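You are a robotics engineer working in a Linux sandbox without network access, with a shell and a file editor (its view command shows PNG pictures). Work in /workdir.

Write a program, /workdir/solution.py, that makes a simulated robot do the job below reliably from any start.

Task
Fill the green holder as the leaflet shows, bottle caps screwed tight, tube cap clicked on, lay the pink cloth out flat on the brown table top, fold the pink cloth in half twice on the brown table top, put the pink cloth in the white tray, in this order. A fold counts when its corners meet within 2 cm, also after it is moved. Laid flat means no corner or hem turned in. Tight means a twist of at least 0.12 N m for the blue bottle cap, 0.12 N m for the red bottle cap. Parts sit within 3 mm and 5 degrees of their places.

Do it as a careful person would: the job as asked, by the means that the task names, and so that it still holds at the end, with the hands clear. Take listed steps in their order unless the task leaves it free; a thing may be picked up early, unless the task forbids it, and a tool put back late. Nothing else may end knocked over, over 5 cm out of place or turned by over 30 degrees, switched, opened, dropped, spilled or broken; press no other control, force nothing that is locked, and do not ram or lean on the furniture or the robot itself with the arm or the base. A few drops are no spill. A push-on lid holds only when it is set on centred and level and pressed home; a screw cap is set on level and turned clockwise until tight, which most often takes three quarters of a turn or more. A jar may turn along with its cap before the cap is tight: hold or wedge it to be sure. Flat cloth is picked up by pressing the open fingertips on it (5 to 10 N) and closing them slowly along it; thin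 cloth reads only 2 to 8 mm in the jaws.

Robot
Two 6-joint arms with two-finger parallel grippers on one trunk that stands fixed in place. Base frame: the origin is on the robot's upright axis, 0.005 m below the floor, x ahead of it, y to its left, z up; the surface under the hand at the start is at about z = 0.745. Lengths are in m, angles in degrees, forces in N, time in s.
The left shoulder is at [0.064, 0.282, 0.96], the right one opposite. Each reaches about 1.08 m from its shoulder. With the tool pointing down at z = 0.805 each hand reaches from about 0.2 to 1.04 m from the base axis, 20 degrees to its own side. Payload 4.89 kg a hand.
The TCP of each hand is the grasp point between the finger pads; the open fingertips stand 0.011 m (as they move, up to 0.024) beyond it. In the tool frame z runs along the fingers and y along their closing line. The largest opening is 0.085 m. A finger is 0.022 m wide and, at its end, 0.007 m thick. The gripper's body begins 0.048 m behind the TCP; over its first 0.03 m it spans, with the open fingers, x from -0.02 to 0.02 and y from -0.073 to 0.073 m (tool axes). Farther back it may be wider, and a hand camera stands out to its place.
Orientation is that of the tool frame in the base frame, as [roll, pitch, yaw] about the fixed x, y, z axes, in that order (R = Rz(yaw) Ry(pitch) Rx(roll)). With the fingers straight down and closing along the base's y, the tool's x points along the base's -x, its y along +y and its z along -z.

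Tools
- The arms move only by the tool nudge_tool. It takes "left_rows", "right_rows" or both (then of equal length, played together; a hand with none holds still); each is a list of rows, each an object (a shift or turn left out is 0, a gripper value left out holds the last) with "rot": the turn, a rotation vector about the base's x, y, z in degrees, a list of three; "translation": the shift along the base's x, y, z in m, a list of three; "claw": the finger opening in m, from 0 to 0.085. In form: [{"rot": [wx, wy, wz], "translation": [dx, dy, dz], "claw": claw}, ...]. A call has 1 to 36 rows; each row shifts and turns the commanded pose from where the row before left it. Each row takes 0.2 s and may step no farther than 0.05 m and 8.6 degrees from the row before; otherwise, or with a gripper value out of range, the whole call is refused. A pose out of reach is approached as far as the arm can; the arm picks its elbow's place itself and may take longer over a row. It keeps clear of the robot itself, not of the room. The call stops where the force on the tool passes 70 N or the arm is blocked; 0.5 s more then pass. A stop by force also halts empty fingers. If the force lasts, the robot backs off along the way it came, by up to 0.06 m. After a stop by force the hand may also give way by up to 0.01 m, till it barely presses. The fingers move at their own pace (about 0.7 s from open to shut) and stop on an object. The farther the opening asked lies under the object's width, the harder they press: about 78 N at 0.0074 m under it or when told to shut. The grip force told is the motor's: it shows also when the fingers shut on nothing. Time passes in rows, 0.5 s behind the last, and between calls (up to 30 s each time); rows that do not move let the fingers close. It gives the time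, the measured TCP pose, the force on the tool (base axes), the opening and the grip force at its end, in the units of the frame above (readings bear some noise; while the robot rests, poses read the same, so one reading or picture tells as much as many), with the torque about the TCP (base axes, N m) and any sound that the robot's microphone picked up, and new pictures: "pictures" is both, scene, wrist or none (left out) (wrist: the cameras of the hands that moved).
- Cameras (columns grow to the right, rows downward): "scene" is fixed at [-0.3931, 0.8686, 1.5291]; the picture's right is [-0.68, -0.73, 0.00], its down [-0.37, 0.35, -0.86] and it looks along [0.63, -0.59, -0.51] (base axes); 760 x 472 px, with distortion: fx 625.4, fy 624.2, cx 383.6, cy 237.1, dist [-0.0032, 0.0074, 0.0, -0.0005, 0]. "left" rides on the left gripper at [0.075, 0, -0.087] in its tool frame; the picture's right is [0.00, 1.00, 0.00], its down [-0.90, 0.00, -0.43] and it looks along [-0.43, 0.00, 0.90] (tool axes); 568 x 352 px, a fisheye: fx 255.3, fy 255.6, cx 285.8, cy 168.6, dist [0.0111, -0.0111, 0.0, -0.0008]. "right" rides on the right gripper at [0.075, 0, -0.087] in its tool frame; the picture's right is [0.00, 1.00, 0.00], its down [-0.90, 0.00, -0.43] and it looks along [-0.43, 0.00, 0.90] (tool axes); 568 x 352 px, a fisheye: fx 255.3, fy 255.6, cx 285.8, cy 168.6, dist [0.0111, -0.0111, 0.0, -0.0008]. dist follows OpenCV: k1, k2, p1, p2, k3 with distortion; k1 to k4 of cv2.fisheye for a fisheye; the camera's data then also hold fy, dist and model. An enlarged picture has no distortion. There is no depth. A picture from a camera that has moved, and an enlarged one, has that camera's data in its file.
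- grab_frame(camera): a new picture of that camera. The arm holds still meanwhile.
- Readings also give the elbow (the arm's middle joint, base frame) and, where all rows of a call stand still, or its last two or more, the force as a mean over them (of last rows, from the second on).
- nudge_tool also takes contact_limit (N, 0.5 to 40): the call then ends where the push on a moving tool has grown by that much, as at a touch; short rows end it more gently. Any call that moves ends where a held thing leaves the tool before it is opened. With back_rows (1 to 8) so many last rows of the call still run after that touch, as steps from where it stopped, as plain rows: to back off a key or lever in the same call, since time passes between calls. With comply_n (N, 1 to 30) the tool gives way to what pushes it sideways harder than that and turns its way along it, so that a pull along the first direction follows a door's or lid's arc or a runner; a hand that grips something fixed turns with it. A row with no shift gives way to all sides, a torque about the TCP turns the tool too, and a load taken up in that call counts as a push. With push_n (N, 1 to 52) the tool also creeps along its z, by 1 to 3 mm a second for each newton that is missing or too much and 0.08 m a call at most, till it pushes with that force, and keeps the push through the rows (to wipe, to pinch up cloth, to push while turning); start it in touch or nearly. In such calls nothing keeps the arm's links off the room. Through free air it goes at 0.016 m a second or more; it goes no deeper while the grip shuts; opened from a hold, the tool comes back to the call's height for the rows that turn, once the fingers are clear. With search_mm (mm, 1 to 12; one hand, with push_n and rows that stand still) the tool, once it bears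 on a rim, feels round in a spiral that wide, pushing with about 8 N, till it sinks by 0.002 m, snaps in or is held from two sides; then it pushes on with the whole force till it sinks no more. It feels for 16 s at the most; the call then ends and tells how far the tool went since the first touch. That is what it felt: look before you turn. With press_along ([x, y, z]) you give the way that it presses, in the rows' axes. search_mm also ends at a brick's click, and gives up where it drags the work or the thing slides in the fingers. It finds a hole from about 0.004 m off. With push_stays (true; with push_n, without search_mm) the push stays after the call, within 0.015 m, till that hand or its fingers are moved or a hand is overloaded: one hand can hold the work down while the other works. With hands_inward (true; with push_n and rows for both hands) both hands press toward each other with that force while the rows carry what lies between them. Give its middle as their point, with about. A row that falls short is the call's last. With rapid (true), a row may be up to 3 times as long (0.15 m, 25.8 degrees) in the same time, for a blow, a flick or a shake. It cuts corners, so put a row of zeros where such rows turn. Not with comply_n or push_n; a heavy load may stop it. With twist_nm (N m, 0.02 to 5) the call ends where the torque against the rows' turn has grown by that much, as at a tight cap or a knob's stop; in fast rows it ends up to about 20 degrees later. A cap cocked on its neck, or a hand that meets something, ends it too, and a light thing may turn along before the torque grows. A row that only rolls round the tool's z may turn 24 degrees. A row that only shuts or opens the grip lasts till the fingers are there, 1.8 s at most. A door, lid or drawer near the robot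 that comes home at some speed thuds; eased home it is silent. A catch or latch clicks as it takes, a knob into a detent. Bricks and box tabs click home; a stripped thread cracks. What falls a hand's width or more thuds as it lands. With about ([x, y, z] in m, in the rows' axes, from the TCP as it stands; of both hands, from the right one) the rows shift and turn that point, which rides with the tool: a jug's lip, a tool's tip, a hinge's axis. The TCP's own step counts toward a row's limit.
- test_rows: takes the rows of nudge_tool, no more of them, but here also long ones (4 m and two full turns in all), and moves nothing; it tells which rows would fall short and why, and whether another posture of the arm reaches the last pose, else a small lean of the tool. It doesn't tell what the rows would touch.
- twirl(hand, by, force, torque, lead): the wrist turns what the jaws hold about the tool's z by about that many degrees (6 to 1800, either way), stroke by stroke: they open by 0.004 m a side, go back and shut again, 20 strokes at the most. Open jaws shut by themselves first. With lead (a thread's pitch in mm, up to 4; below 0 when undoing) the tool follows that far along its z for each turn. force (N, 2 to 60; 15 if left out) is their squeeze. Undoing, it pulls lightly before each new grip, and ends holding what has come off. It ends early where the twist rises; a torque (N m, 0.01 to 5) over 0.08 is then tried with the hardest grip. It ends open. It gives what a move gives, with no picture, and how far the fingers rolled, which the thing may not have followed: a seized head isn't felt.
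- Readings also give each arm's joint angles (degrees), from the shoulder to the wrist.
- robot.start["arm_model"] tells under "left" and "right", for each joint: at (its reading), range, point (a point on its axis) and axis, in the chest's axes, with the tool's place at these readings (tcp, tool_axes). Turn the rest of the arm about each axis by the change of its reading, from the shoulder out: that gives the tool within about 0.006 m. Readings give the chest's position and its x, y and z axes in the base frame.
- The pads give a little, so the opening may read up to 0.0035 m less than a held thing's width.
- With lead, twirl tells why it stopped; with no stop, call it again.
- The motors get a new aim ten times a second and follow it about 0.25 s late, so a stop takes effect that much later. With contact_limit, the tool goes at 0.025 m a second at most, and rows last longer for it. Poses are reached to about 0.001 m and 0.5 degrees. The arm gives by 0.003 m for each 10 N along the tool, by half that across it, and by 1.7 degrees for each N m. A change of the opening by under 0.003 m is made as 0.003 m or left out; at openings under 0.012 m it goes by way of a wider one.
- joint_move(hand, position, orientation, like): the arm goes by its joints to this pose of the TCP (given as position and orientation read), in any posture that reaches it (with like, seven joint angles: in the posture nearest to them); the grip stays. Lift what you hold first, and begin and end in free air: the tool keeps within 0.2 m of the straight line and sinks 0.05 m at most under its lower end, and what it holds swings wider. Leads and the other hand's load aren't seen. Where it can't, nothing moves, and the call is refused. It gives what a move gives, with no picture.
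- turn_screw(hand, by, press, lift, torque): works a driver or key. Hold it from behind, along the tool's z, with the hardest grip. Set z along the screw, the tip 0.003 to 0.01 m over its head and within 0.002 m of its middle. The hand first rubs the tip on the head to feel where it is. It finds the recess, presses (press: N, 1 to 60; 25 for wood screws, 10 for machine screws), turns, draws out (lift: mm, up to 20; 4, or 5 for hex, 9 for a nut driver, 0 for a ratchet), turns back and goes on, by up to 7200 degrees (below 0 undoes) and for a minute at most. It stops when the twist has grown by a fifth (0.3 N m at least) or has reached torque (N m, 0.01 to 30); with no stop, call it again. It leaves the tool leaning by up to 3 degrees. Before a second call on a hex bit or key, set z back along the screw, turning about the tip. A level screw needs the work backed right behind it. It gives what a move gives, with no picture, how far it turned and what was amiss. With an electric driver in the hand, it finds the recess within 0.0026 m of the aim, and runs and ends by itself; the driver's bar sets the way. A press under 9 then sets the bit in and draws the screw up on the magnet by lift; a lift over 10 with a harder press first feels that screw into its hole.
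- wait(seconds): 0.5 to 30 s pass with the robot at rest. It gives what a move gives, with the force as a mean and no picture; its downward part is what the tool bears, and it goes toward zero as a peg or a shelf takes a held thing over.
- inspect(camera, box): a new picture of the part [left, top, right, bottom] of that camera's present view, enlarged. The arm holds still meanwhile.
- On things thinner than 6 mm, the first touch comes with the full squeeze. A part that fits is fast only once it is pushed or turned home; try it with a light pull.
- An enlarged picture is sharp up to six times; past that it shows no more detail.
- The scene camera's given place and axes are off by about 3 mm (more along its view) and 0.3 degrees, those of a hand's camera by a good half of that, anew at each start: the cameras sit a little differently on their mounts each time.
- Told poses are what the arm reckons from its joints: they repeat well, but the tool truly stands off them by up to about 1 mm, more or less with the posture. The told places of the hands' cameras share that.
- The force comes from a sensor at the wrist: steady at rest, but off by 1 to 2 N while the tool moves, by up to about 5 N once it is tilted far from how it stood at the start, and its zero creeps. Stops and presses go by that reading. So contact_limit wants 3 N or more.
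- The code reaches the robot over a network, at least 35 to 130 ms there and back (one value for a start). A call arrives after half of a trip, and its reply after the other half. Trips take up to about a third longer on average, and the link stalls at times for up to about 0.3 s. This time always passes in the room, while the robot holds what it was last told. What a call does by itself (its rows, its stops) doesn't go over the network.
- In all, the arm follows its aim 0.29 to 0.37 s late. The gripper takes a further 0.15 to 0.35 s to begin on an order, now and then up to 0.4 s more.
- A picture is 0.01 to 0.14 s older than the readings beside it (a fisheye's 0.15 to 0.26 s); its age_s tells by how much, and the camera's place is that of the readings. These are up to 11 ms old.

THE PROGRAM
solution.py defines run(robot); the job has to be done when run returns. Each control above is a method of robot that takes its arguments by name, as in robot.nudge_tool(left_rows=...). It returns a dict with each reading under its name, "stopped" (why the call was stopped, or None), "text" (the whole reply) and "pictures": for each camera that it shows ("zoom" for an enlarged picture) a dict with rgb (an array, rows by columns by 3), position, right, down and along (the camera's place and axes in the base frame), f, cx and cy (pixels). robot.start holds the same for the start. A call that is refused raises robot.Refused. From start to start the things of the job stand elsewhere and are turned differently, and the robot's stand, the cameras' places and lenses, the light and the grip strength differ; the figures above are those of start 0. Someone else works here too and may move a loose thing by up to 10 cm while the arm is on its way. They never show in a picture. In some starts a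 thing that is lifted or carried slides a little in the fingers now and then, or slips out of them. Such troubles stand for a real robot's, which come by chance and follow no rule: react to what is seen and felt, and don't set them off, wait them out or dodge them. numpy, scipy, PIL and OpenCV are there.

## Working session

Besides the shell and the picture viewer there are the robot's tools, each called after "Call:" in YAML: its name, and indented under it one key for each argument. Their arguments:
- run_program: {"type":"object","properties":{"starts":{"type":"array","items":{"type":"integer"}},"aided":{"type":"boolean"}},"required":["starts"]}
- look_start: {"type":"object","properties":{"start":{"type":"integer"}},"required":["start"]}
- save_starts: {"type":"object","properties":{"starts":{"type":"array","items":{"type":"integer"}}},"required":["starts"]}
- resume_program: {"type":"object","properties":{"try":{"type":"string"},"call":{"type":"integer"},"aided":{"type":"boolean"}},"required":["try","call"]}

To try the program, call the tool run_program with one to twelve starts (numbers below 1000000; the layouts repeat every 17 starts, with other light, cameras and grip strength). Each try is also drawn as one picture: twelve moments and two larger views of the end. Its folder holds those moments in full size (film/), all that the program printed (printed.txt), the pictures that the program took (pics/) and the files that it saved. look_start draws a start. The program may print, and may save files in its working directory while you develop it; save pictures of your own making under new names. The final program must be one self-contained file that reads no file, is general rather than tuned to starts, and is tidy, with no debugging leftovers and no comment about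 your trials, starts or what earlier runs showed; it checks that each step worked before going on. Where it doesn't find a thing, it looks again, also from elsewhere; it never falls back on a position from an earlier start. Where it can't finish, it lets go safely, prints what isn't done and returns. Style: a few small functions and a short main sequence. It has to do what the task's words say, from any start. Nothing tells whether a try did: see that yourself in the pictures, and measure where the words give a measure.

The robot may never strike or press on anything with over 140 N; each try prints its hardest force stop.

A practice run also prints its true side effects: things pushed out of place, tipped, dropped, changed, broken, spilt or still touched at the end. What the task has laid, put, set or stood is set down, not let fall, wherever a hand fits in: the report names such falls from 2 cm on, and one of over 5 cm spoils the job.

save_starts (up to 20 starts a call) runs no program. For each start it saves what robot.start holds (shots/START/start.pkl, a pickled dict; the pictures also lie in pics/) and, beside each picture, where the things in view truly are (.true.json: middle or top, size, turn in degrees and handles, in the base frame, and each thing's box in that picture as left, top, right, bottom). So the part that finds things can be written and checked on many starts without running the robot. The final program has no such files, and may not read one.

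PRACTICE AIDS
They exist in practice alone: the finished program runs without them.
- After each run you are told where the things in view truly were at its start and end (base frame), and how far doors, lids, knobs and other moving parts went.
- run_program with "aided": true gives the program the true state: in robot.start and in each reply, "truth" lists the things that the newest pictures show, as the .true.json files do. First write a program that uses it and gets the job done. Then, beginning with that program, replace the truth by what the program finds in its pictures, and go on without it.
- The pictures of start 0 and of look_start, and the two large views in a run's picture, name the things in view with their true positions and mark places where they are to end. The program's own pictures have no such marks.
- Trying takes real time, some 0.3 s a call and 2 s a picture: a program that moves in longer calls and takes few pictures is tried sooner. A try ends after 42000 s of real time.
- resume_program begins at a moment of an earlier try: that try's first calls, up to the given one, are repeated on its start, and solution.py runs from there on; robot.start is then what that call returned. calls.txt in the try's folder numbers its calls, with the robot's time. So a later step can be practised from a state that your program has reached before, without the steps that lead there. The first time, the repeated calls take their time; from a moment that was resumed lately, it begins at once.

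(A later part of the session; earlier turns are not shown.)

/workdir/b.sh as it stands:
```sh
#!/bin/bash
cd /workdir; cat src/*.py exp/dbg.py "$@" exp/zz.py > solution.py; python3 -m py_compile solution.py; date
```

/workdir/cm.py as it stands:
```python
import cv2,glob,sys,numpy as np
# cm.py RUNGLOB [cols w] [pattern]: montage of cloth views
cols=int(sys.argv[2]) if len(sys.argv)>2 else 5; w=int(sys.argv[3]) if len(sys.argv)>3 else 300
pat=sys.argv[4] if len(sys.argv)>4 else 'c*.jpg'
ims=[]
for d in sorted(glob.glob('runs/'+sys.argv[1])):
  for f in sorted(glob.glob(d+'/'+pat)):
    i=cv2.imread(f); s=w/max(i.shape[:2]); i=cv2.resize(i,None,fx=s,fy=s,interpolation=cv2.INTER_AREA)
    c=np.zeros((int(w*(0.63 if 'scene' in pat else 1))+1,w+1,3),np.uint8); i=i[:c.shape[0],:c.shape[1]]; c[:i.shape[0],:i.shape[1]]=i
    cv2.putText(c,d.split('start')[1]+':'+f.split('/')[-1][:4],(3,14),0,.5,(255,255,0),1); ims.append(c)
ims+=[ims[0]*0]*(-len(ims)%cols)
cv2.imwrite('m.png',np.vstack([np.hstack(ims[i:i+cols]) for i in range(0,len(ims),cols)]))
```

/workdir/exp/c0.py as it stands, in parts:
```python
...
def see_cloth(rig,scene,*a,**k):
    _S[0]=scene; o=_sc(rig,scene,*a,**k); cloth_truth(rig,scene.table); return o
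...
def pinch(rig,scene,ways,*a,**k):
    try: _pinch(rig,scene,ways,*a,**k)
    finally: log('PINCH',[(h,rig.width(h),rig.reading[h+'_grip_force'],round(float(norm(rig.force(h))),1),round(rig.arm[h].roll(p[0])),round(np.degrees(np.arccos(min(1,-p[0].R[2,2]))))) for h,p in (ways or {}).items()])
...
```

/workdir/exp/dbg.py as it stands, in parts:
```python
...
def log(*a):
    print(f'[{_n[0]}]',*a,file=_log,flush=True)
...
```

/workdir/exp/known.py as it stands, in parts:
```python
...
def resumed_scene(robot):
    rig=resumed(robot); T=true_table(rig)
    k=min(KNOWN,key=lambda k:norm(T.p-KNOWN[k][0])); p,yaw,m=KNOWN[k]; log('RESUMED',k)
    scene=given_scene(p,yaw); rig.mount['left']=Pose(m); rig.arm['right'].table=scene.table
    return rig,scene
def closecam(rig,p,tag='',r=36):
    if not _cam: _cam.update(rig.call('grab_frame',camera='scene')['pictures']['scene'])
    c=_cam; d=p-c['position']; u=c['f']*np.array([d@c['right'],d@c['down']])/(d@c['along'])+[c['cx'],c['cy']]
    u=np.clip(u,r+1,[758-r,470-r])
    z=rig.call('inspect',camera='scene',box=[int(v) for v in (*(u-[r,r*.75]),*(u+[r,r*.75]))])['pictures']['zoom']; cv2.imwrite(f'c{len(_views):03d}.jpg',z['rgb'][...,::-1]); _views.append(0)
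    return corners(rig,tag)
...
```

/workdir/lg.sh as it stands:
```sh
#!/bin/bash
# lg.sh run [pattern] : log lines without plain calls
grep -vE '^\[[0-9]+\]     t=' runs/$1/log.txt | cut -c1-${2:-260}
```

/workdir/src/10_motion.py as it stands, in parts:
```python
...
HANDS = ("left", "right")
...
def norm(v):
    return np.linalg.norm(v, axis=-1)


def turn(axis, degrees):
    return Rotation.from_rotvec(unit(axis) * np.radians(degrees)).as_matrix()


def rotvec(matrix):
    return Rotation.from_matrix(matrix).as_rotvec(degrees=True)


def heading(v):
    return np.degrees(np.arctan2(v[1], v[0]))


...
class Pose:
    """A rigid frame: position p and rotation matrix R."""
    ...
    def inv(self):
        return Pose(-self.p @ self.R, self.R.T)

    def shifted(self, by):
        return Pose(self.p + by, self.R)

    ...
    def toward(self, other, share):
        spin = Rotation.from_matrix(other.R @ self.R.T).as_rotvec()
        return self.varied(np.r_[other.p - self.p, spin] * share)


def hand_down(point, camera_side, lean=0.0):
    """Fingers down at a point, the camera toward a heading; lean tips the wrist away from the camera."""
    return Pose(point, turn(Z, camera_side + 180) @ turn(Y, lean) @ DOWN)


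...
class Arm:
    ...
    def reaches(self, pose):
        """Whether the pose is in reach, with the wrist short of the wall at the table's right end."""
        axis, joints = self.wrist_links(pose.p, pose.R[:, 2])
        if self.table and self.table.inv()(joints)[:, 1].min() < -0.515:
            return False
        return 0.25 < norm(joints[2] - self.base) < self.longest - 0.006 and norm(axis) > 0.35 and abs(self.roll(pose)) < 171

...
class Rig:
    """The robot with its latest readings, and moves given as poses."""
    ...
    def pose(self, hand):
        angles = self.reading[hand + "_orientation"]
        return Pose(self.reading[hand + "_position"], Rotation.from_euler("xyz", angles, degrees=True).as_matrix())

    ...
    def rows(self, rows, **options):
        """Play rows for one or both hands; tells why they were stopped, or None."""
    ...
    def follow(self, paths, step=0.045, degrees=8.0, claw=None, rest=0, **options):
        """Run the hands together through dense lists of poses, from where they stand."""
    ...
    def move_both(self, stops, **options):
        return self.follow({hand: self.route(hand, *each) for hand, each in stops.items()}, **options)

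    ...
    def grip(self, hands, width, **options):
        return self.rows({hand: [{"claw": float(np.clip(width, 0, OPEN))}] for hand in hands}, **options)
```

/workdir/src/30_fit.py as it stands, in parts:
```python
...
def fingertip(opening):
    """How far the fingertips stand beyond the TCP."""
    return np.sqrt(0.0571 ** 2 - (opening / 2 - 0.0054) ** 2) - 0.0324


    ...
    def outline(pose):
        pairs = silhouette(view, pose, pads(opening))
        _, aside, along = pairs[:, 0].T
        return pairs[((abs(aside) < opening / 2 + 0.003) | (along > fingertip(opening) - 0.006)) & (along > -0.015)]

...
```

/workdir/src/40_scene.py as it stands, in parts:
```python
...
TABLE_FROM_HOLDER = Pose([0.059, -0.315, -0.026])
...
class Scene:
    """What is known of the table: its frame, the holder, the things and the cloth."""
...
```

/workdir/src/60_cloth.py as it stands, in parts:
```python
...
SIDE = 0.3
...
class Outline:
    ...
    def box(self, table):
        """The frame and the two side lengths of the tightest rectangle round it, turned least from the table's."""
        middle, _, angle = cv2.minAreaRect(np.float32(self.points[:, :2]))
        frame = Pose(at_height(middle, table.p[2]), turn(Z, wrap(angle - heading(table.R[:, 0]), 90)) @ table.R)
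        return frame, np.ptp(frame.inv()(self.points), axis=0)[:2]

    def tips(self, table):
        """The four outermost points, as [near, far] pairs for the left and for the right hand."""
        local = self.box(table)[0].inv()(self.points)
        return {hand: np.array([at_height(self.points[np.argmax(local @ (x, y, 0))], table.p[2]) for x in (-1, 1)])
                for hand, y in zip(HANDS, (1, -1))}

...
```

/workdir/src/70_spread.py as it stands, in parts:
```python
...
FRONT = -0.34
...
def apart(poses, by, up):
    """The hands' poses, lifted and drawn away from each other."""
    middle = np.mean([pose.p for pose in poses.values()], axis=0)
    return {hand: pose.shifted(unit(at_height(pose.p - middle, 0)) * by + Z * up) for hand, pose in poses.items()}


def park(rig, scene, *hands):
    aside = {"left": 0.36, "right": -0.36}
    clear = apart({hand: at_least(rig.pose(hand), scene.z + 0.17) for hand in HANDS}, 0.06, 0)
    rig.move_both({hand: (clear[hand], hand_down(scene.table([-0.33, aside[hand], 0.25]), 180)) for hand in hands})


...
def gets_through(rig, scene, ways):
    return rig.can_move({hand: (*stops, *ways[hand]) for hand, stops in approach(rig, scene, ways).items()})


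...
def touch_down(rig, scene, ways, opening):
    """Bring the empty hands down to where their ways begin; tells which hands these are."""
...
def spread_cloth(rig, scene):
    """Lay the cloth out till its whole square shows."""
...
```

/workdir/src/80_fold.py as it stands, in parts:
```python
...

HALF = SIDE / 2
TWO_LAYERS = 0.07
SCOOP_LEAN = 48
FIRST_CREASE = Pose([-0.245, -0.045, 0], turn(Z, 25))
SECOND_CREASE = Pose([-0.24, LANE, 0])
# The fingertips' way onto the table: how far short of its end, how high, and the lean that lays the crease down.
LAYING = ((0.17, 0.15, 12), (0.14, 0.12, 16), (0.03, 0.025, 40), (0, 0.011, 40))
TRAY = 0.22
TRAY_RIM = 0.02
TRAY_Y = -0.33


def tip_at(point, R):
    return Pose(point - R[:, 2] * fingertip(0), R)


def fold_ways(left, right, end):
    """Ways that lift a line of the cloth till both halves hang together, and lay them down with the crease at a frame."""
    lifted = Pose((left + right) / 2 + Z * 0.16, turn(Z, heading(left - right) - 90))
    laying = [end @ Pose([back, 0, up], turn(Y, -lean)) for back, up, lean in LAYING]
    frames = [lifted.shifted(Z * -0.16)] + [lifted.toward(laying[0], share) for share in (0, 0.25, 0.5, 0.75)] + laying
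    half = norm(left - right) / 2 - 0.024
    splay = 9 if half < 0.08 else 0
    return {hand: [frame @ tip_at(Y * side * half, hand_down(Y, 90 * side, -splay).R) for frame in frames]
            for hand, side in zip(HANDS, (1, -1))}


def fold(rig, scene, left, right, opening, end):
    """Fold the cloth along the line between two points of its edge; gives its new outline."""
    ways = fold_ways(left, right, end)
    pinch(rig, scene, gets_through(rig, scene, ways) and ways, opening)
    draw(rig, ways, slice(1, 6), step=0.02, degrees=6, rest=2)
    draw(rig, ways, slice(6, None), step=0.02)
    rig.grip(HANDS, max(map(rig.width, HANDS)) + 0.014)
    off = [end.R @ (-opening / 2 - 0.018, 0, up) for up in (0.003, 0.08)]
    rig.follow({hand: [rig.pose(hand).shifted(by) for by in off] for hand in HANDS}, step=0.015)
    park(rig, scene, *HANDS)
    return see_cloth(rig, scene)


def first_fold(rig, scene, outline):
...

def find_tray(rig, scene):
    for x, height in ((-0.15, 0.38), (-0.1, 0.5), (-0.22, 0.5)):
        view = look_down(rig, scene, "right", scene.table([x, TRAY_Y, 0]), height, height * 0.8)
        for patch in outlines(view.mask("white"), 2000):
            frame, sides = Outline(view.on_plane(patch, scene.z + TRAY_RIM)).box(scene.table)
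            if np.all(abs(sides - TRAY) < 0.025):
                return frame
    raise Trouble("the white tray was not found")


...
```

```bash
cd /workdir; python3 - <<'E'
p='exp/dbg.py'; s=open(p).read()
s+='''
_cm=Rig.can_move
def _cm2(self,stops):
    tr_=self.robot.test_rows; seen=[]
    class P:
        Refused=self.robot.Refused
        def test_rows(_,**k):
            r=tr_(**k); _n[0]+=1; seen.append(r['text']); return r
    real,self.robot=self.robot,P()
    try: ok=_cm(self,stops)
    finally: self.robot=real
    if not ok: log('NOGO',seen[0][:200].replace('\\n',' ') if seen else 'hand gap')
    return ok
Rig.can_move=_cm2
'''
open(p,'w').write(s)
p='src/80_fold.py'; s=open(p).read()
a=s.index('HALF = SIDE'); b=s.index('def find_tray')
s=s[:a]+'''HALF = SIDE / 2
OVERHANG = 0.027
SCOOP_LEAN = 48
# Where the first crease is laid: facing the tray, with its near end over the table's edge.
CREASE = Pose([FRONT - OVERHANG + HALF, -0.035, 0], turn(Z, 90))
# Ways of the fingertips, as (x, z, lean of the wrists toward -x): from the crease, and from the strip's near end.
LAYING = ((0.17, 0.15, 12), (0.14, 0.12, 16), (0.03, 0.025, 32), (0, 0.012, 32))
FOLDING = ((0.05, 0.065, 35), (0.1, 0.11, 20), (0.15, 0.115, 5), (0.21, 0.08, -10), (0.255, 0.045, -25), (0.274, 0.027, -25))
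TRAY = 0.22
TRAY_RIM = 0.02
TRAY_Y = -0.33


def tip_at(point, R):
    return Pose(point - R[:, 2] * fingertip(0), R)


def side_by_side(frames, half):
    """Ways for both hands, to either side of frames, with the jaws across x; close together they lean apart."""
    splay = 9 if half < 0.08 else 0
    return {hand: [frame @ tip_at(Y * side * half, hand_down(Y, 90 * side, -splay).R) for frame in frames]
            for hand, side in zip(HANDS, (1, -1))}


def leaning(frame, x, z, lean):
    return frame @ Pose([x, 0, z], turn(Y, -lean))


def first_fold(rig, scene, outline):
    """Lift the cloth by its middle line till both halves hang together, and lay them down."""
    left, right = (tips.mean(axis=0) for tips in outline.tips(scene.table).values())
    line, end = Pose((left + right) / 2, turn(Z, heading(left - right) - 90)), scene.table @ CREASE
    laying = [leaning(end, *place) for place in LAYING]
    turning = [line.shifted(Z * 0.16).toward(laying[0], share) for share in (0, 0.25, 0.5, 0.75)]
    ways = side_by_side([line] + turning + laying, norm(left - right) / 2 - 0.024)
    pinch(rig, scene, gets_through(rig, scene, ways) and ways)
    draw(rig, ways, slice(1, 6), step=0.02, degrees=6, rest=2)
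    draw(rig, ways, slice(6, None), step=0.02)
    rig.grip(HANDS, 0.016)
    rig.follow({hand: [rig.pose(hand).shifted(end.R @ (-0.038, 0, up)) for up in (0.003, 0.08)] for hand in HANDS}, step=0.015)
    park(rig, scene, *HANDS)
    return see_cloth(rig, scene)


def within_both(rig, frame, x, z, lean, half):
    """The frame for hands side by side, with the wrists drawn back as far as their reach asks."""
    for each in range(lean, 50, 3):
        leant = leaning(frame, x, z, each)
        if all(rig.arm[hand].reaches(pose) for hand, (pose,) in side_by_side([leant], half).items()):
            break
    return leant


def second_fold(rig, scene, outline):
    """Take both layers by the end that hangs over the table's edge, and lay that end on the far one."""
    near, far = np.mean(list(outline.tips(scene.table).values()), axis=0)
    strip, half = Pose(near, turn(Z, heading(far - near))), HALF / 2 - 0.02
    edge = FRONT - scene.table.inv()(near)[0]
    taking = [(edge + x, z, 45) for x, z in ((-0.025, 0.003), (0.012, 0.003), (0.012, 0.019))]
    ways = side_by_side([within_both(rig, strip, *place, half) for place in (*taking, *FOLDING)], half)
    touch_down(rig, scene, gets_through(rig, scene, ways) and ways, 0.05)
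    rig.move_both({hand: way[1:3] for hand, way in ways.items()}, step=0.005, contact_limit=8)
    closing = [{"claw": claw, "translation": (-0.002 * strip.R[:, 0]).tolist()} for claw in np.linspace(0.042, 0, 6).tolist()]
    rig.rows({hand: closing + [{}] * 4 for hand in HANDS})
    draw(rig, ways, slice(3, None), step=0.014, degrees=5, claw=0)
    rig.grip(HANDS, 0.05)
    rig.follow({hand: [rig.pose(hand).shifted(Z * 0.06)] for hand in HANDS}, step=0.015)
    park(rig, scene, *HANDS)
    return see_cloth(rig, scene)


'''+s[b:]
open(p,'w').write(s)
E
cat > exp/g3.py <<'E'
_d2=draw
def draw(rig,ways,part,**k):
    if part.start==3 and part.stop is None: closecam(rig,np.mean([rig.pose(h).p for h in ways],axis=0),'shut',60)
    try: return _d2(rig,ways,part,**k)
    finally:
        if part.stop is None: closecam(rig,np.mean([rig.pose(h).p for h in ways],axis=0)-Z*.03,'drawn',60)
TABS=[([.765,-.073],5),([.804,-.056],-6),([.955,-.021],3),([.806,-.13],-5),([.774,-.081],-3),([.859,.049],4),([.781,-.022],5),([.911,-.059],2)]
def run(robot):
    rig,scene=resumed_scene(robot)
    park(rig,scene,*HANDS)
    for p,a in TABS:
        sc=Scene(Pose(np.r_[p,.74],turn(Z,a))@TABLE_FROM_HOLDER.inv()); T=sc.table; rig.arm['right'].table=T
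        line=T@Pose([-.18,-.02,0]); laying=[leaning(T@CREASE,*q) for q in LAYING]
        w=side_by_side([line]+[line.shifted(Z*.16).toward(laying[0],s) for s in (0,.25,.5,.75)]+laying+[leaning(T@CREASE,-.038,.015,32),leaning(T@CREASE,-.038,.09,32)],.126)
        strip=T@Pose([FRONT-OVERHANG,.024,0]); fr=[within_both(rig,strip,*q,.055) for q in [(0.002,.003,45),(.039,.003,45),*FOLDING]]
        log(p,a,gets_through(rig,sc,w),gets_through(rig,sc,side_by_side(fr,.055)),round(rotvec(strip.R.T@fr[-1].R)[1]))
    rig.arm['right'].table=scene.table
    o=spread_cloth(rig,scene); log('FLAT',rig.reading['time'])
    for f in (first_fold,second_fold):
        o=f(rig,scene,o); log('STEP',f.__name__,rig.reading['time'],o.box(scene.table)[1],round(o.open,3))
    closecam(rig,o.centre,'',40)
E
./b.sh exp/k0.py exp/c0.py exp/res.py exp/known.py exp/g3.py
```

```text
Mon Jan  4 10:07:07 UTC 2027
```

Call:
resume_program:
  try: "runs/047_start10"
  call: 224
  aided: true

```text
start 10: the program ran to its end; ended at 657 s after 44 calls; force stops 0; side effects: none; picture: runs/050_start10/film.png
truly, at the start (base frame, m): cleaner dropper bottle middle [0.646, 0.278, 0.777], turned -122.0 degrees; anti-static dropper bottle middle [0.571, 0.332, 0.777], turned -171.0 degrees; yellow dusting brush middle [0.522, 0.293, 0.744], turned 90.0 degrees; purple swab tube middle [0.527, 0.206, 0.773], turned 81.0 degrees; orange dust blower middle [0.648, -0.017, 0.783], turned -34.0 degrees; teal polishing block middle [0.588, 0.444, 0.763], turned 143.0 degrees; blue bottle cap middle [0.576, 0.174, 0.748], turned -175.0 degrees; red bottle cap middle [0.555, 0.037, 0.748], turned -148.0 degrees; white tube cap middle [0.656, 0.124, 0.745], turned 1.0 degrees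; pink cloth middle [0.658, -0.137, 0.753], its own corners [[0.667, -0.08, 0.738], [0.727, -0.158, 0.738], [0.715, -0.253, 0.738], [0.602, -0.123, 0.742]], 29% lying open; brown table top top [0.774, -0.081, 0.737], turned -93.0 degrees; tray top [0.607, -0.403, 0.741], turned -93.0 degrees; white tray middle [0.607, -0.403, 0.747], turned -93.0 degrees; wiping kit leaflet middle [0.914, 0.103, 0.869], turned -92.0 degrees
truly, at the end (base frame, m): cleaner dropper bottle middle [0.734, 0.335, 0.781], turned -91.0 degrees; anti-static dropper bottle middle [0.732, 0.289, 0.781], turned -92.0 degrees; yellow dusting brush middle [0.73, 0.255, 0.798], turned 103.0 degrees; purple swab tube middle [0.729, 0.225, 0.777], turned 21.0 degrees; orange dust blower middle [0.727, 0.183, 0.787], turned -68.0 degrees; teal polishing block middle [0.724, 0.136, 0.767], turned 87.0 degrees; blue bottle cap middle [0.734, 0.335, 0.815], turned -70.0 degrees; red bottle cap middle [0.732, 0.289, 0.815], turned -32.0 degrees; white tube cap middle [0.729, 0.225, 0.811], turned -61.0 degrees; pink cloth middle [0.558, -0.043, 0.739], its own corners [[0.414, 0.032, 0.734], [0.416, 0.034, 0.739], [0.707, 0.02, 0.744], [0.709, 0.019, 0.744]], 51% lying open; brown table top top [0.774, -0.081, 0.737], turned -93.0 degrees; tray top [0.607, -0.403, 0.741], turned -93.0 degrees; white tray middle [0.607, -0.403, 0.747], turned -93.0 degrees; wiping kit leaflet middle [0.914, 0.103, 0.869], turned -92.0 degrees
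```

```bash
cd /workdir; ./lg.sh 050_start10 220; grep -E "stopped|leant|reach" runs/050*/log.txt | cut -c1-400; python3 cm.py '050*' 4 380
```

```text
[0] RESUMED 10
[2] NOGO right hand would fall short: row 24, 26, 27, 28, 29, 30 (row 24: joint 6 at its end (1 is at the shoulder); short by 0.03 m and 3.0 degrees; another posture of the arm reaches the last pose)
[3] NOGO left hand would fall short: row 16, 17, 18 (row 16: the arm would meet the robot's body; short by 0.009 m and 0.0 degrees; another posture of the arm reaches the last pose) right hand would fall short
[3] [0.765, -0.073] 5 False False 25
[5] [0.804, -0.056] -6 True True 25
[6] NOGO right hand would fall short: row 20, 21, 27, 28, 29, 30 (row 20: joint 3 at its end (1 is at the shoulder); short by 0.044 m and 12.0 degrees; no clear posture reaches the last pose from here; it does
[7] [0.955, -0.021] 3 False True 10
[8] NOGO right hand would fall short: row 27, 28, 29, 30 (row 27: joint 6 at its end (1 is at the shoulder); short by 0.011 m and 1.0 degrees; no clear posture reaches the last pose from here; it does with the
[9] NOGO right hand would fall short: row 15 (row 15: the arm would meet the robot's body; short by 0.012 m and 0.0 degrees; another posture of the arm reaches the last pose)
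[9] [0.806, -0.13] -5 False False 25
[11] [0.774, -0.081] -3 True True 25
[13] [0.859, 0.049] 4 True True 22
[14] NOGO right hand would fall short: row 26, 28, 29, 30 (row 26: joint 6 at its end (1 is at the shoulder); short by 0.01 m and 1.0 degrees; no clear posture reaches the last pose from here; it does with the 
[15] [0.781, -0.022] 5 False True 25
[16] NOGO right hand would fall short: row 26, 28, 29, 30 (row 26: joint 6 at its end (1 is at the shoulder); short by 0.018 m and 1.0 degrees; no clear posture reaches the last pose from here; it does with the
[17] [0.911, -0.059] 2 False True 16
[20] OUTLINE v 0 area 0.932 edges [0.299, 0.305, 0.287, 0.278] [([-0.32, -0.147], 84, 3.2, [296, 303]), ([-0.026, 0.125], 94, 0.4, [286, 279]), ([-0.021, -0.153], 80, 2.8, [281, 295]), ([-0.311, 0.157], 93, 1.6, [302, 28
[20] CLOTH  [[-0.306, 0.155, 0.002], [-0.025, 0.123, 0.005], [-0.025, -0.15, 0.005], [-0.316, -0.141, 0.002]] 0.92 0.747
[28] OUTLINE v 1 area 0.98 edges [0.304, 0.305, 0.303, 0.294] [([-0.027, -0.16], 87, 1.9, [294, 303]), ([-0.331, -0.154], 85, 3.0, [301, 304]), ([-0.014, 0.133], 87, 2.1, [302, 293]), ([-0.317, 0.151], 90, 1.8, [302, 302
[28] CLOTH  [[-0.311, 0.147, 0.002], [-0.016, 0.13, 0.003], [-0.029, -0.158, 0.005], [-0.326, -0.149, 0.002]] 0.98 0.745
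[28] FLAT 620.4
[33] PINCH [('left', 0.0023, 11.5, 0.9, 73, 0), ('right', 0.002, 55.4, 0.7, -76, 0)]
[37] CLOTH drawn [[-0.363, 0.095, -0.002], [-0.362, 0.097, 0.004], [-0.069, 0.097, 0.008], [-0.068, 0.096, 0.008]] 0.49 0.759
[42] OUTLINE v 3 area 0.488 edges [0.294, 0.294] [([-0.068, 0.1], 83, 1.8, [296, 148]), ([-0.069, -0.051], 91, 1.9, [147, 292]), ([-0.363, -0.05], 95, 1.7, [293, 146]), ([-0.362, 0.097], 99, 0.3, [145, 295])]
[42] CLOTH  [[-0.363, 0.095, -0.002], [-0.362, 0.097, 0.003], [-0.07, 0.097, 0.008], [-0.068, 0.097, 0.008]] 0.51 0.751
[42] STEP first_fold 657.0 [0.2993 0.1514] 0.488
[43] NOGO right hand would fall short: row 10, 11, 12 (row 10: the arm would meet the robot's body; short by 0.004 m and 0.0 degrees; no clear posture reaches the last pose from here; it does with the tool turn
[43] CRASH Traceback (most recent call last):
  File "solution.py", line 1685, in run
    try: _run(robot)
         ~~~~^^^^^^^
  File "solution.py", line 1681, in run
    o=f(rig,scene,o); log('STEP',f.__name__,rig.reading['time'],o.box(scene.table)[1],round(o.open,3))
  File "solution.py", line 1437, in second_fold
    touch_down(rig, scene, gets_through(rig, scene, ways) and ways, 0.05)
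    ~~~~~~~~~~^^^^^^^^^^^^^^^^^^^^^^^^^^^^^^^^^^^^^^^^^^^^^^^^^^^^^^^^^^^
  File "solution.py", line 1222, in touch_down
    raise Trouble("the hands cannot get at the cloth")
<run_path>.Trouble: the hands cannot get at the cloth

[2] NOGO right hand would fall short: row 24, 26, 27, 28, 29, 30 (row 24: joint 6 at its end (1 is at the shoulder); short by 0.03 m and 3.0 degrees; another posture of the arm reaches the last pose)
[3] NOGO left hand would fall short: row 16, 17, 18 (row 16: the arm would meet the robot's body; short by 0.009 m and 0.0 degrees; another posture of the arm reaches the last pose) right hand would fall short
[6] NOGO right hand would fall short: row 20, 21, 27, 28, 29, 30 (row 20: joint 3 at its end (1 is at the shoulder); short by 0.044 m and 12.0 degrees; no clear posture reaches the last pose from here; it does
[8] NOGO right hand would fall short: row 27, 28, 29, 30 (row 27: joint 6 at its end (1 is at the shoulder); short by 0.011 m and 1.0 degrees; no clear posture reaches the last pose from here; it does with the
[9] NOGO right hand would fall short: row 15 (row 15: the arm would meet the robot's body; short by 0.012 m and 0.0 degrees; another posture of the arm reaches the last pose)
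[14] NOGO right hand would fall short: row 26, 28, 29, 30 (row 26: joint 6 at its end (1 is at the shoulder); short by 0.01 m and 1.0 degrees; no clear posture reaches the last pose from here; it does with the 
[16] NOGO right hand would fall short: row 26, 28, 29, 30 (row 26: joint 6 at its end (1 is at the shoulder); short by 0.018 m and 1.0 degrees; no clear posture reaches the last pose from here; it does with the
[23]     t=612.7 w=37 nudge {'contact_limit': 8} l:[0.7336, 0.0304, 0.7625] [-179.9, 0.2, 149.8] F[0.2, -0.2, 0.1] T[0.04, 0.04, 0.01] w0.0 g39.6 r:[0.4652, -0.1937, 0.7627] [179.8, 0.1, -151.1] F[0.3, 0.0, 1.2] T[0.0, 0.06, 0.01] w0.0 g39.6 ["stopped in row 6 (right hand): the force on the tool changed by as much as was asked; the commanded pose now lies on the row's line, as far along as t"]
[39]     t=648.1 w=166 nudge  l:[0.4264, -0.1501, 0.7762] [148.1, -0.2, 176.9] F[-2.3, 1.6, -1.4] T[-0.08, -0.29, -0.22] w0.0156 g0.1 r:[0.6768, -0.1518, 0.7706] [-148.5, -0.2, -3.2] F[1.2, 0.7, 2.9] T[-0.33, 0.19, 0.1] w0.016 g0.0 ['right hand out of reach, approached as far as the arm can: row 3 (row 3: joint 6 at its end (1 is at the shoulder); short by 0.012 m and 1.0 degrees)']
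[43] NOGO right hand would fall short: row 10, 11, 12 (row 10: the arm would meet the robot's body; short by 0.004 m and 0.0 degrees; no clear posture reaches the last pose from here; it does with the tool turn
```

```bash
cd /workdir && ls && wc -l src/*.py exp/*.py
```

```text
__pycache__
b.sh
cm.py
colstat.py
cs.py
dev.py
exp
hues.py
ks.sh
lg.sh
lm.py
m.png
meas2.py
meas3.py
meas_holder.py
mont.py
pics
runs
sh.py
shots
show.py
solution.py
src
start0
t1.py
t2.py
t3.py
t4.py
t5.py
t6.py
t7.py
t8.py
t9.py
tabs.py
truth.py
v
   235 src/10_motion.py
    99 src/20_vision.py
   144 src/30_fit.py
   214 src/40_scene.py
   343 src/50_kit.py
    89 src/60_cloth.py
   248 src/70_spread.py
   115 src/80_fold.py
    38 exp/c0.py
    38 exp/cl.py
    63 exp/dbg.py
    23 exp/e1.py
    18 exp/e2.py
    30 exp/e3.py
    20 exp/e4.py
    24 exp/e5.py
    21 exp/e6.py
    19 exp/e7.py
     9 exp/e8.py
     4 exp/f1.py
    11 exp/f2.py
    14 exp/f3.py
    11 exp/f4.py
    17 exp/f5.py
    18 exp/f6.py
    15 exp/f7.py
    11 exp/f8.py
    19 exp/f9.py
    19 exp/fx.py
    12 exp/g1.py
    14 exp/g2.py
    21 exp/g3.py
    46 exp/k0.py
    18 exp/known.py
    84 exp/lib0.py
     9 exp/res.py
     5 exp/zz.py
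  2138 total
```

```bash
cd /workdir && cat src/00*.py src/10_motion.py
```

```text
"""Fill the wiping-kit holder, then spread the pink cloth, fold it twice and lay it in the tray."""
import functools
import itertools
from dataclasses import dataclass

import cv2
import numpy as np
from scipy import ndimage
from scipy.optimize import least_squares
from scipy.spatial import ConvexHull, KDTree
from scipy.spatial.transform import Rotation

HANDS = ("left", "right")
X, Y, Z = np.eye(3)
DOWN = np.diag([-1.0, 1.0, -1.0])
OPEN = 0.085


class Trouble(Exception):
    """A step did not work out."""


# ---------------------------------------------------------------- geometry

def unit(v):
    v = np.asarray(v, float)
    return v / np.maximum(np.linalg.norm(v, axis=-1, keepdims=True), 1e-12)


def norm(v):
    return np.linalg.norm(v, axis=-1)


def turn(axis, degrees):
    return Rotation.from_rotvec(unit(axis) * np.radians(degrees)).as_matrix()


def rotvec(matrix):
    return Rotation.from_matrix(matrix).as_rotvec(degrees=True)


def heading(v):
    return np.degrees(np.arctan2(v[1], v[0]))


def level(degrees):
    return np.array([np.cos(np.radians(degrees)), np.sin(np.radians(degrees)), 0.0])


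def wrap(degrees, period=360):
    return (degrees + period / 2) % period - period / 2


def at_height(point, z):
    return np.array([point[0], point[1], z])


class Pose:
    """A rigid frame: position p and rotation matrix R."""

    def __init__(self, p=(0, 0, 0), R=None):
        self.p = np.array(p, float)
        self.R = np.eye(3) if R is None else np.array(R, float)

    def __matmul__(self, other):
        return Pose(self(other.p), self.R @ other.R)

    def __call__(self, points):
        return np.asarray(points, float) @ self.R.T + self.p

    def inv(self):
        return Pose(-self.p @ self.R, self.R.T)

    def shifted(self, by):
        return Pose(self.p + by, self.R)

    def varied(self, step):
        """Shifted by step[:3] and turned about its origin by the rotation vector step[3:]."""
        return Pose(self.p + step[:3], Rotation.from_rotvec(step[3:]).as_matrix() @ self.R)

    def toward(self, other, share):
        spin = Rotation.from_matrix(other.R @ self.R.T).as_rotvec()
        return self.varied(np.r_[other.p - self.p, spin] * share)


def hand_down(point, camera_side, lean=0.0):
    """Fingers down at a point, the camera toward a heading; lean tips the wrist away from the camera."""
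    return Pose(point, turn(Z, camera_side + 180) @ turn(Y, lean) @ DOWN)


# ---------------------------------------------------------------- arms

class Arm:
    """Closed-form reach and wrist roll of one arm, with the elbow up."""

    def __init__(self, model, chest):
        points, axes = np.array(model["point"]) + chest, np.array(model["axis"])
        gap = lambda a, b, axis: norm(np.cross(b - a, unit(axis)))
        self.base = at_height(points[0], points[1][2])
        self.longest = gap(points[1], points[3], axes[1]) + gap(points[3], points[4], axes[1])
        self.offset = (points[5] - self.base) @ unit(axes[1])
        self.wrist = gap(points[5], points[6], axes[6])
        self.flange = gap(points[5], model["tcp"] + chest, axes[5])
        self.table = None

    def wrist_links(self, p, along):
        """The axis of the middle wrist joint, and the three wrist joints' places up to the forearm's end."""
        centre = p - self.flange * along
        out = centre - self.base
        across = level(heading(out) + 90 - np.degrees(np.arcsin(np.clip(self.offset / norm(out[:2]), -1, 1))))
        axis = np.cross(along, across)
        return axis, centre - np.cumsum([0 * Z, self.wrist * unit(axis), self.offset * across], axis=0)

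    def wrist_points(self, pose):
        """Points all round the wrist's housings."""
        joints = self.wrist_links(pose.p, pose.R[:, 2])[1]
        line = np.linspace(joints[:-1], joints[1:], 5).reshape(-1, 1, 3)
        return (line + 0.062 * unit(list(itertools.product((-1, 0, 1), repeat=3)))).reshape(-1, 3)

    def roll(self, pose):
        back = -self.wrist_links(pose.p, pose.R[:, 2])[0]
        return np.degrees(np.arctan2(np.cross(back, pose.R[:, 0]) @ pose.R[:, 2], back @ pose.R[:, 0]))

    def reaches(self, pose):
        """Whether the pose is in reach, with the wrist short of the wall at the table's right end."""
        axis, joints = self.wrist_links(pose.p, pose.R[:, 2])
        if self.table and self.table.inv()(joints)[:, 1].min() < -0.515:
            return False
        return 0.25 < norm(joints[2] - self.base) < self.longest - 0.006 and norm(axis) > 0.35 and abs(self.roll(pose)) < 171

    def within_reach(self, pose):
        """The pose, drawn toward the arm's base if it lies too far out."""
        for _ in range(3):
            excess = norm(self.wrist_links(pose.p, pose.R[:, 2])[1][2] - self.base) - self.longest + 0.004
            if excess > 0:
                pose = pose.shifted(unit(at_height(self.base - pose.p, 0)) * excess)
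        return pose

    def between(self, start, end, share):
        """A pose on the way from start to end that keeps the wrist roll inside its range."""
        p = start.p + (end.p - start.p) * share
        along = unit(start.R[:, 2] * (1 - share) + end.R[:, 2] * share)
        roll = self.roll(start) * (1 - share) + self.roll(end) * share
        x = turn(along, roll) @ -unit(self.wrist_links(p, along)[0])
        return Pose(p, np.c_[x, np.cross(along, x), along])


def resample(paths, step, degrees):
    """Spread rows evenly over dense paths (one per hand), so that no row is longer than asked."""
    lengths = [[max(norm(b.p - a.p) / step, norm(rotvec(b.R @ a.R.T)) / degrees)
                for a, b in zip(path, path[1:])] for path in paths.values()]
    run = np.r_[0, np.cumsum(np.max(lengths, axis=0) + 1e-9)]
    marks = np.interp(np.linspace(0, run[-1], int(np.ceil(run[-1])) + 1), run, np.arange(len(run)))
    index = np.minimum(marks.astype(int), len(run) - 2)
    return {hand: [path[i].toward(path[i + 1], mark - i) for i, mark in zip(index, marks)]
            for hand, path in paths.items()}


def rows_along(path):
    return [{"translation": (b.p - a.p).tolist(), "rot": rotvec(b.R @ a.R.T).tolist()} for a, b in zip(path, path[1:])]


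class Rig:
    """The robot with its latest readings, and moves given as poses."""

    def __init__(self, robot):
        self.robot = robot
        self.reading = dict(robot.start)
        chest = np.array(robot.start["chest position"])
        self.arm = {hand: Arm(robot.start["arm_model"][hand], chest) for hand in HANDS}
        self.mount, self.browns, self.heard = {hand: Pose() for hand in HANDS}, {}, ""

    def call(self, control, **arguments):
        reply = getattr(self.robot, control)(**arguments)
        self.reading.update(reply)
        self.heard += str(reply.get("heard", ""))
        return reply

    def pose(self, hand):
        angles = self.reading[hand + "_orientation"]
        return Pose(self.reading[hand + "_position"], Rotation.from_euler("xyz", angles, degrees=True).as_matrix())

    def width(self, hand):
        return self.reading[hand + "_gripper_width"]

    def force(self, hand):
        return np.array(self.reading[hand + "_wrist_force"])

    def rows(self, rows, **options):
        """Play rows for one or both hands; tells why they were stopped, or None."""
        for first in range(0, max(map(len, rows.values())), 36):
            part = {hand + "_rows": each[first:first + 36] for hand, each in rows.items()}
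            reply = self.call("nudge_tool", **part, **options)
            if reply["stopped"] or "out of reach" in reply["text"]:
                return reply["stopped"] or "out of reach"
        return None

    def follow(self, paths, step=0.045, degrees=8.0, claw=None, rest=0, **options):
        """Run the hands together through dense lists of poses, from where they stand."""
        paths = resample({hand: [self.pose(hand)] + list(path) for hand, path in paths.items()}, step, degrees)
        rows = {hand: rows_along([start, *map(self.arm[hand].within_reach, way)]) + [{}] * rest
                for hand, (start, *way) in paths.items()}
        if claw is not None:
            for each in rows.values():
                each[0]["claw"] = float(min(claw, OPEN))
        return self.rows(rows, **options)

    def route(self, hand, *stops):
        legs = zip((self.pose(hand),) + stops, stops)
        return [self.arm[hand].between(a, b, share) for a, b in legs for share in np.linspace(0, 1, 13)[1:]]

    def move(self, hand, *stops, **options):
        return self.follow({hand: self.route(hand, *stops)}, **options)

    def move_both(self, stops, **options):
        return self.follow({hand: self.route(hand, *each) for hand, each in stops.items()}, **options)

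    def shift(self, hand, by, **options):
        return self.follow({hand: [self.pose(hand).shifted(by)]}, **options)

    def can_move(self, stops):
        """Whether the arms would get through the poses, with arms and hands clear of each other."""
        routes = {hand: self.route(hand, *each) for hand, each in stops.items()}
        pairs = zip(*(routes.get(hand, itertools.repeat(self.pose(hand))) for hand in HANDS))
        if min(hand_gap(left.inv() @ right) for left, right in pairs) < 0.006:
            return False
        skip = 4 if max(map(len, stops.values())) <= 12 else 6
        rows = {hand + "_rows": rows_along(([self.pose(hand)] + route)[::skip]) for hand, route in routes.items()}
        try:
            return "fall short" not in self.robot.test_rows(**rows)["text"]
        except self.robot.Refused:
            return False

    def grip(self, hands, width, **options):
        return self.rows({hand: [{"claw": float(np.clip(width, 0, OPEN))}] for hand in hands}, **options)cat: 'src/00*.py': No such file or directory
```

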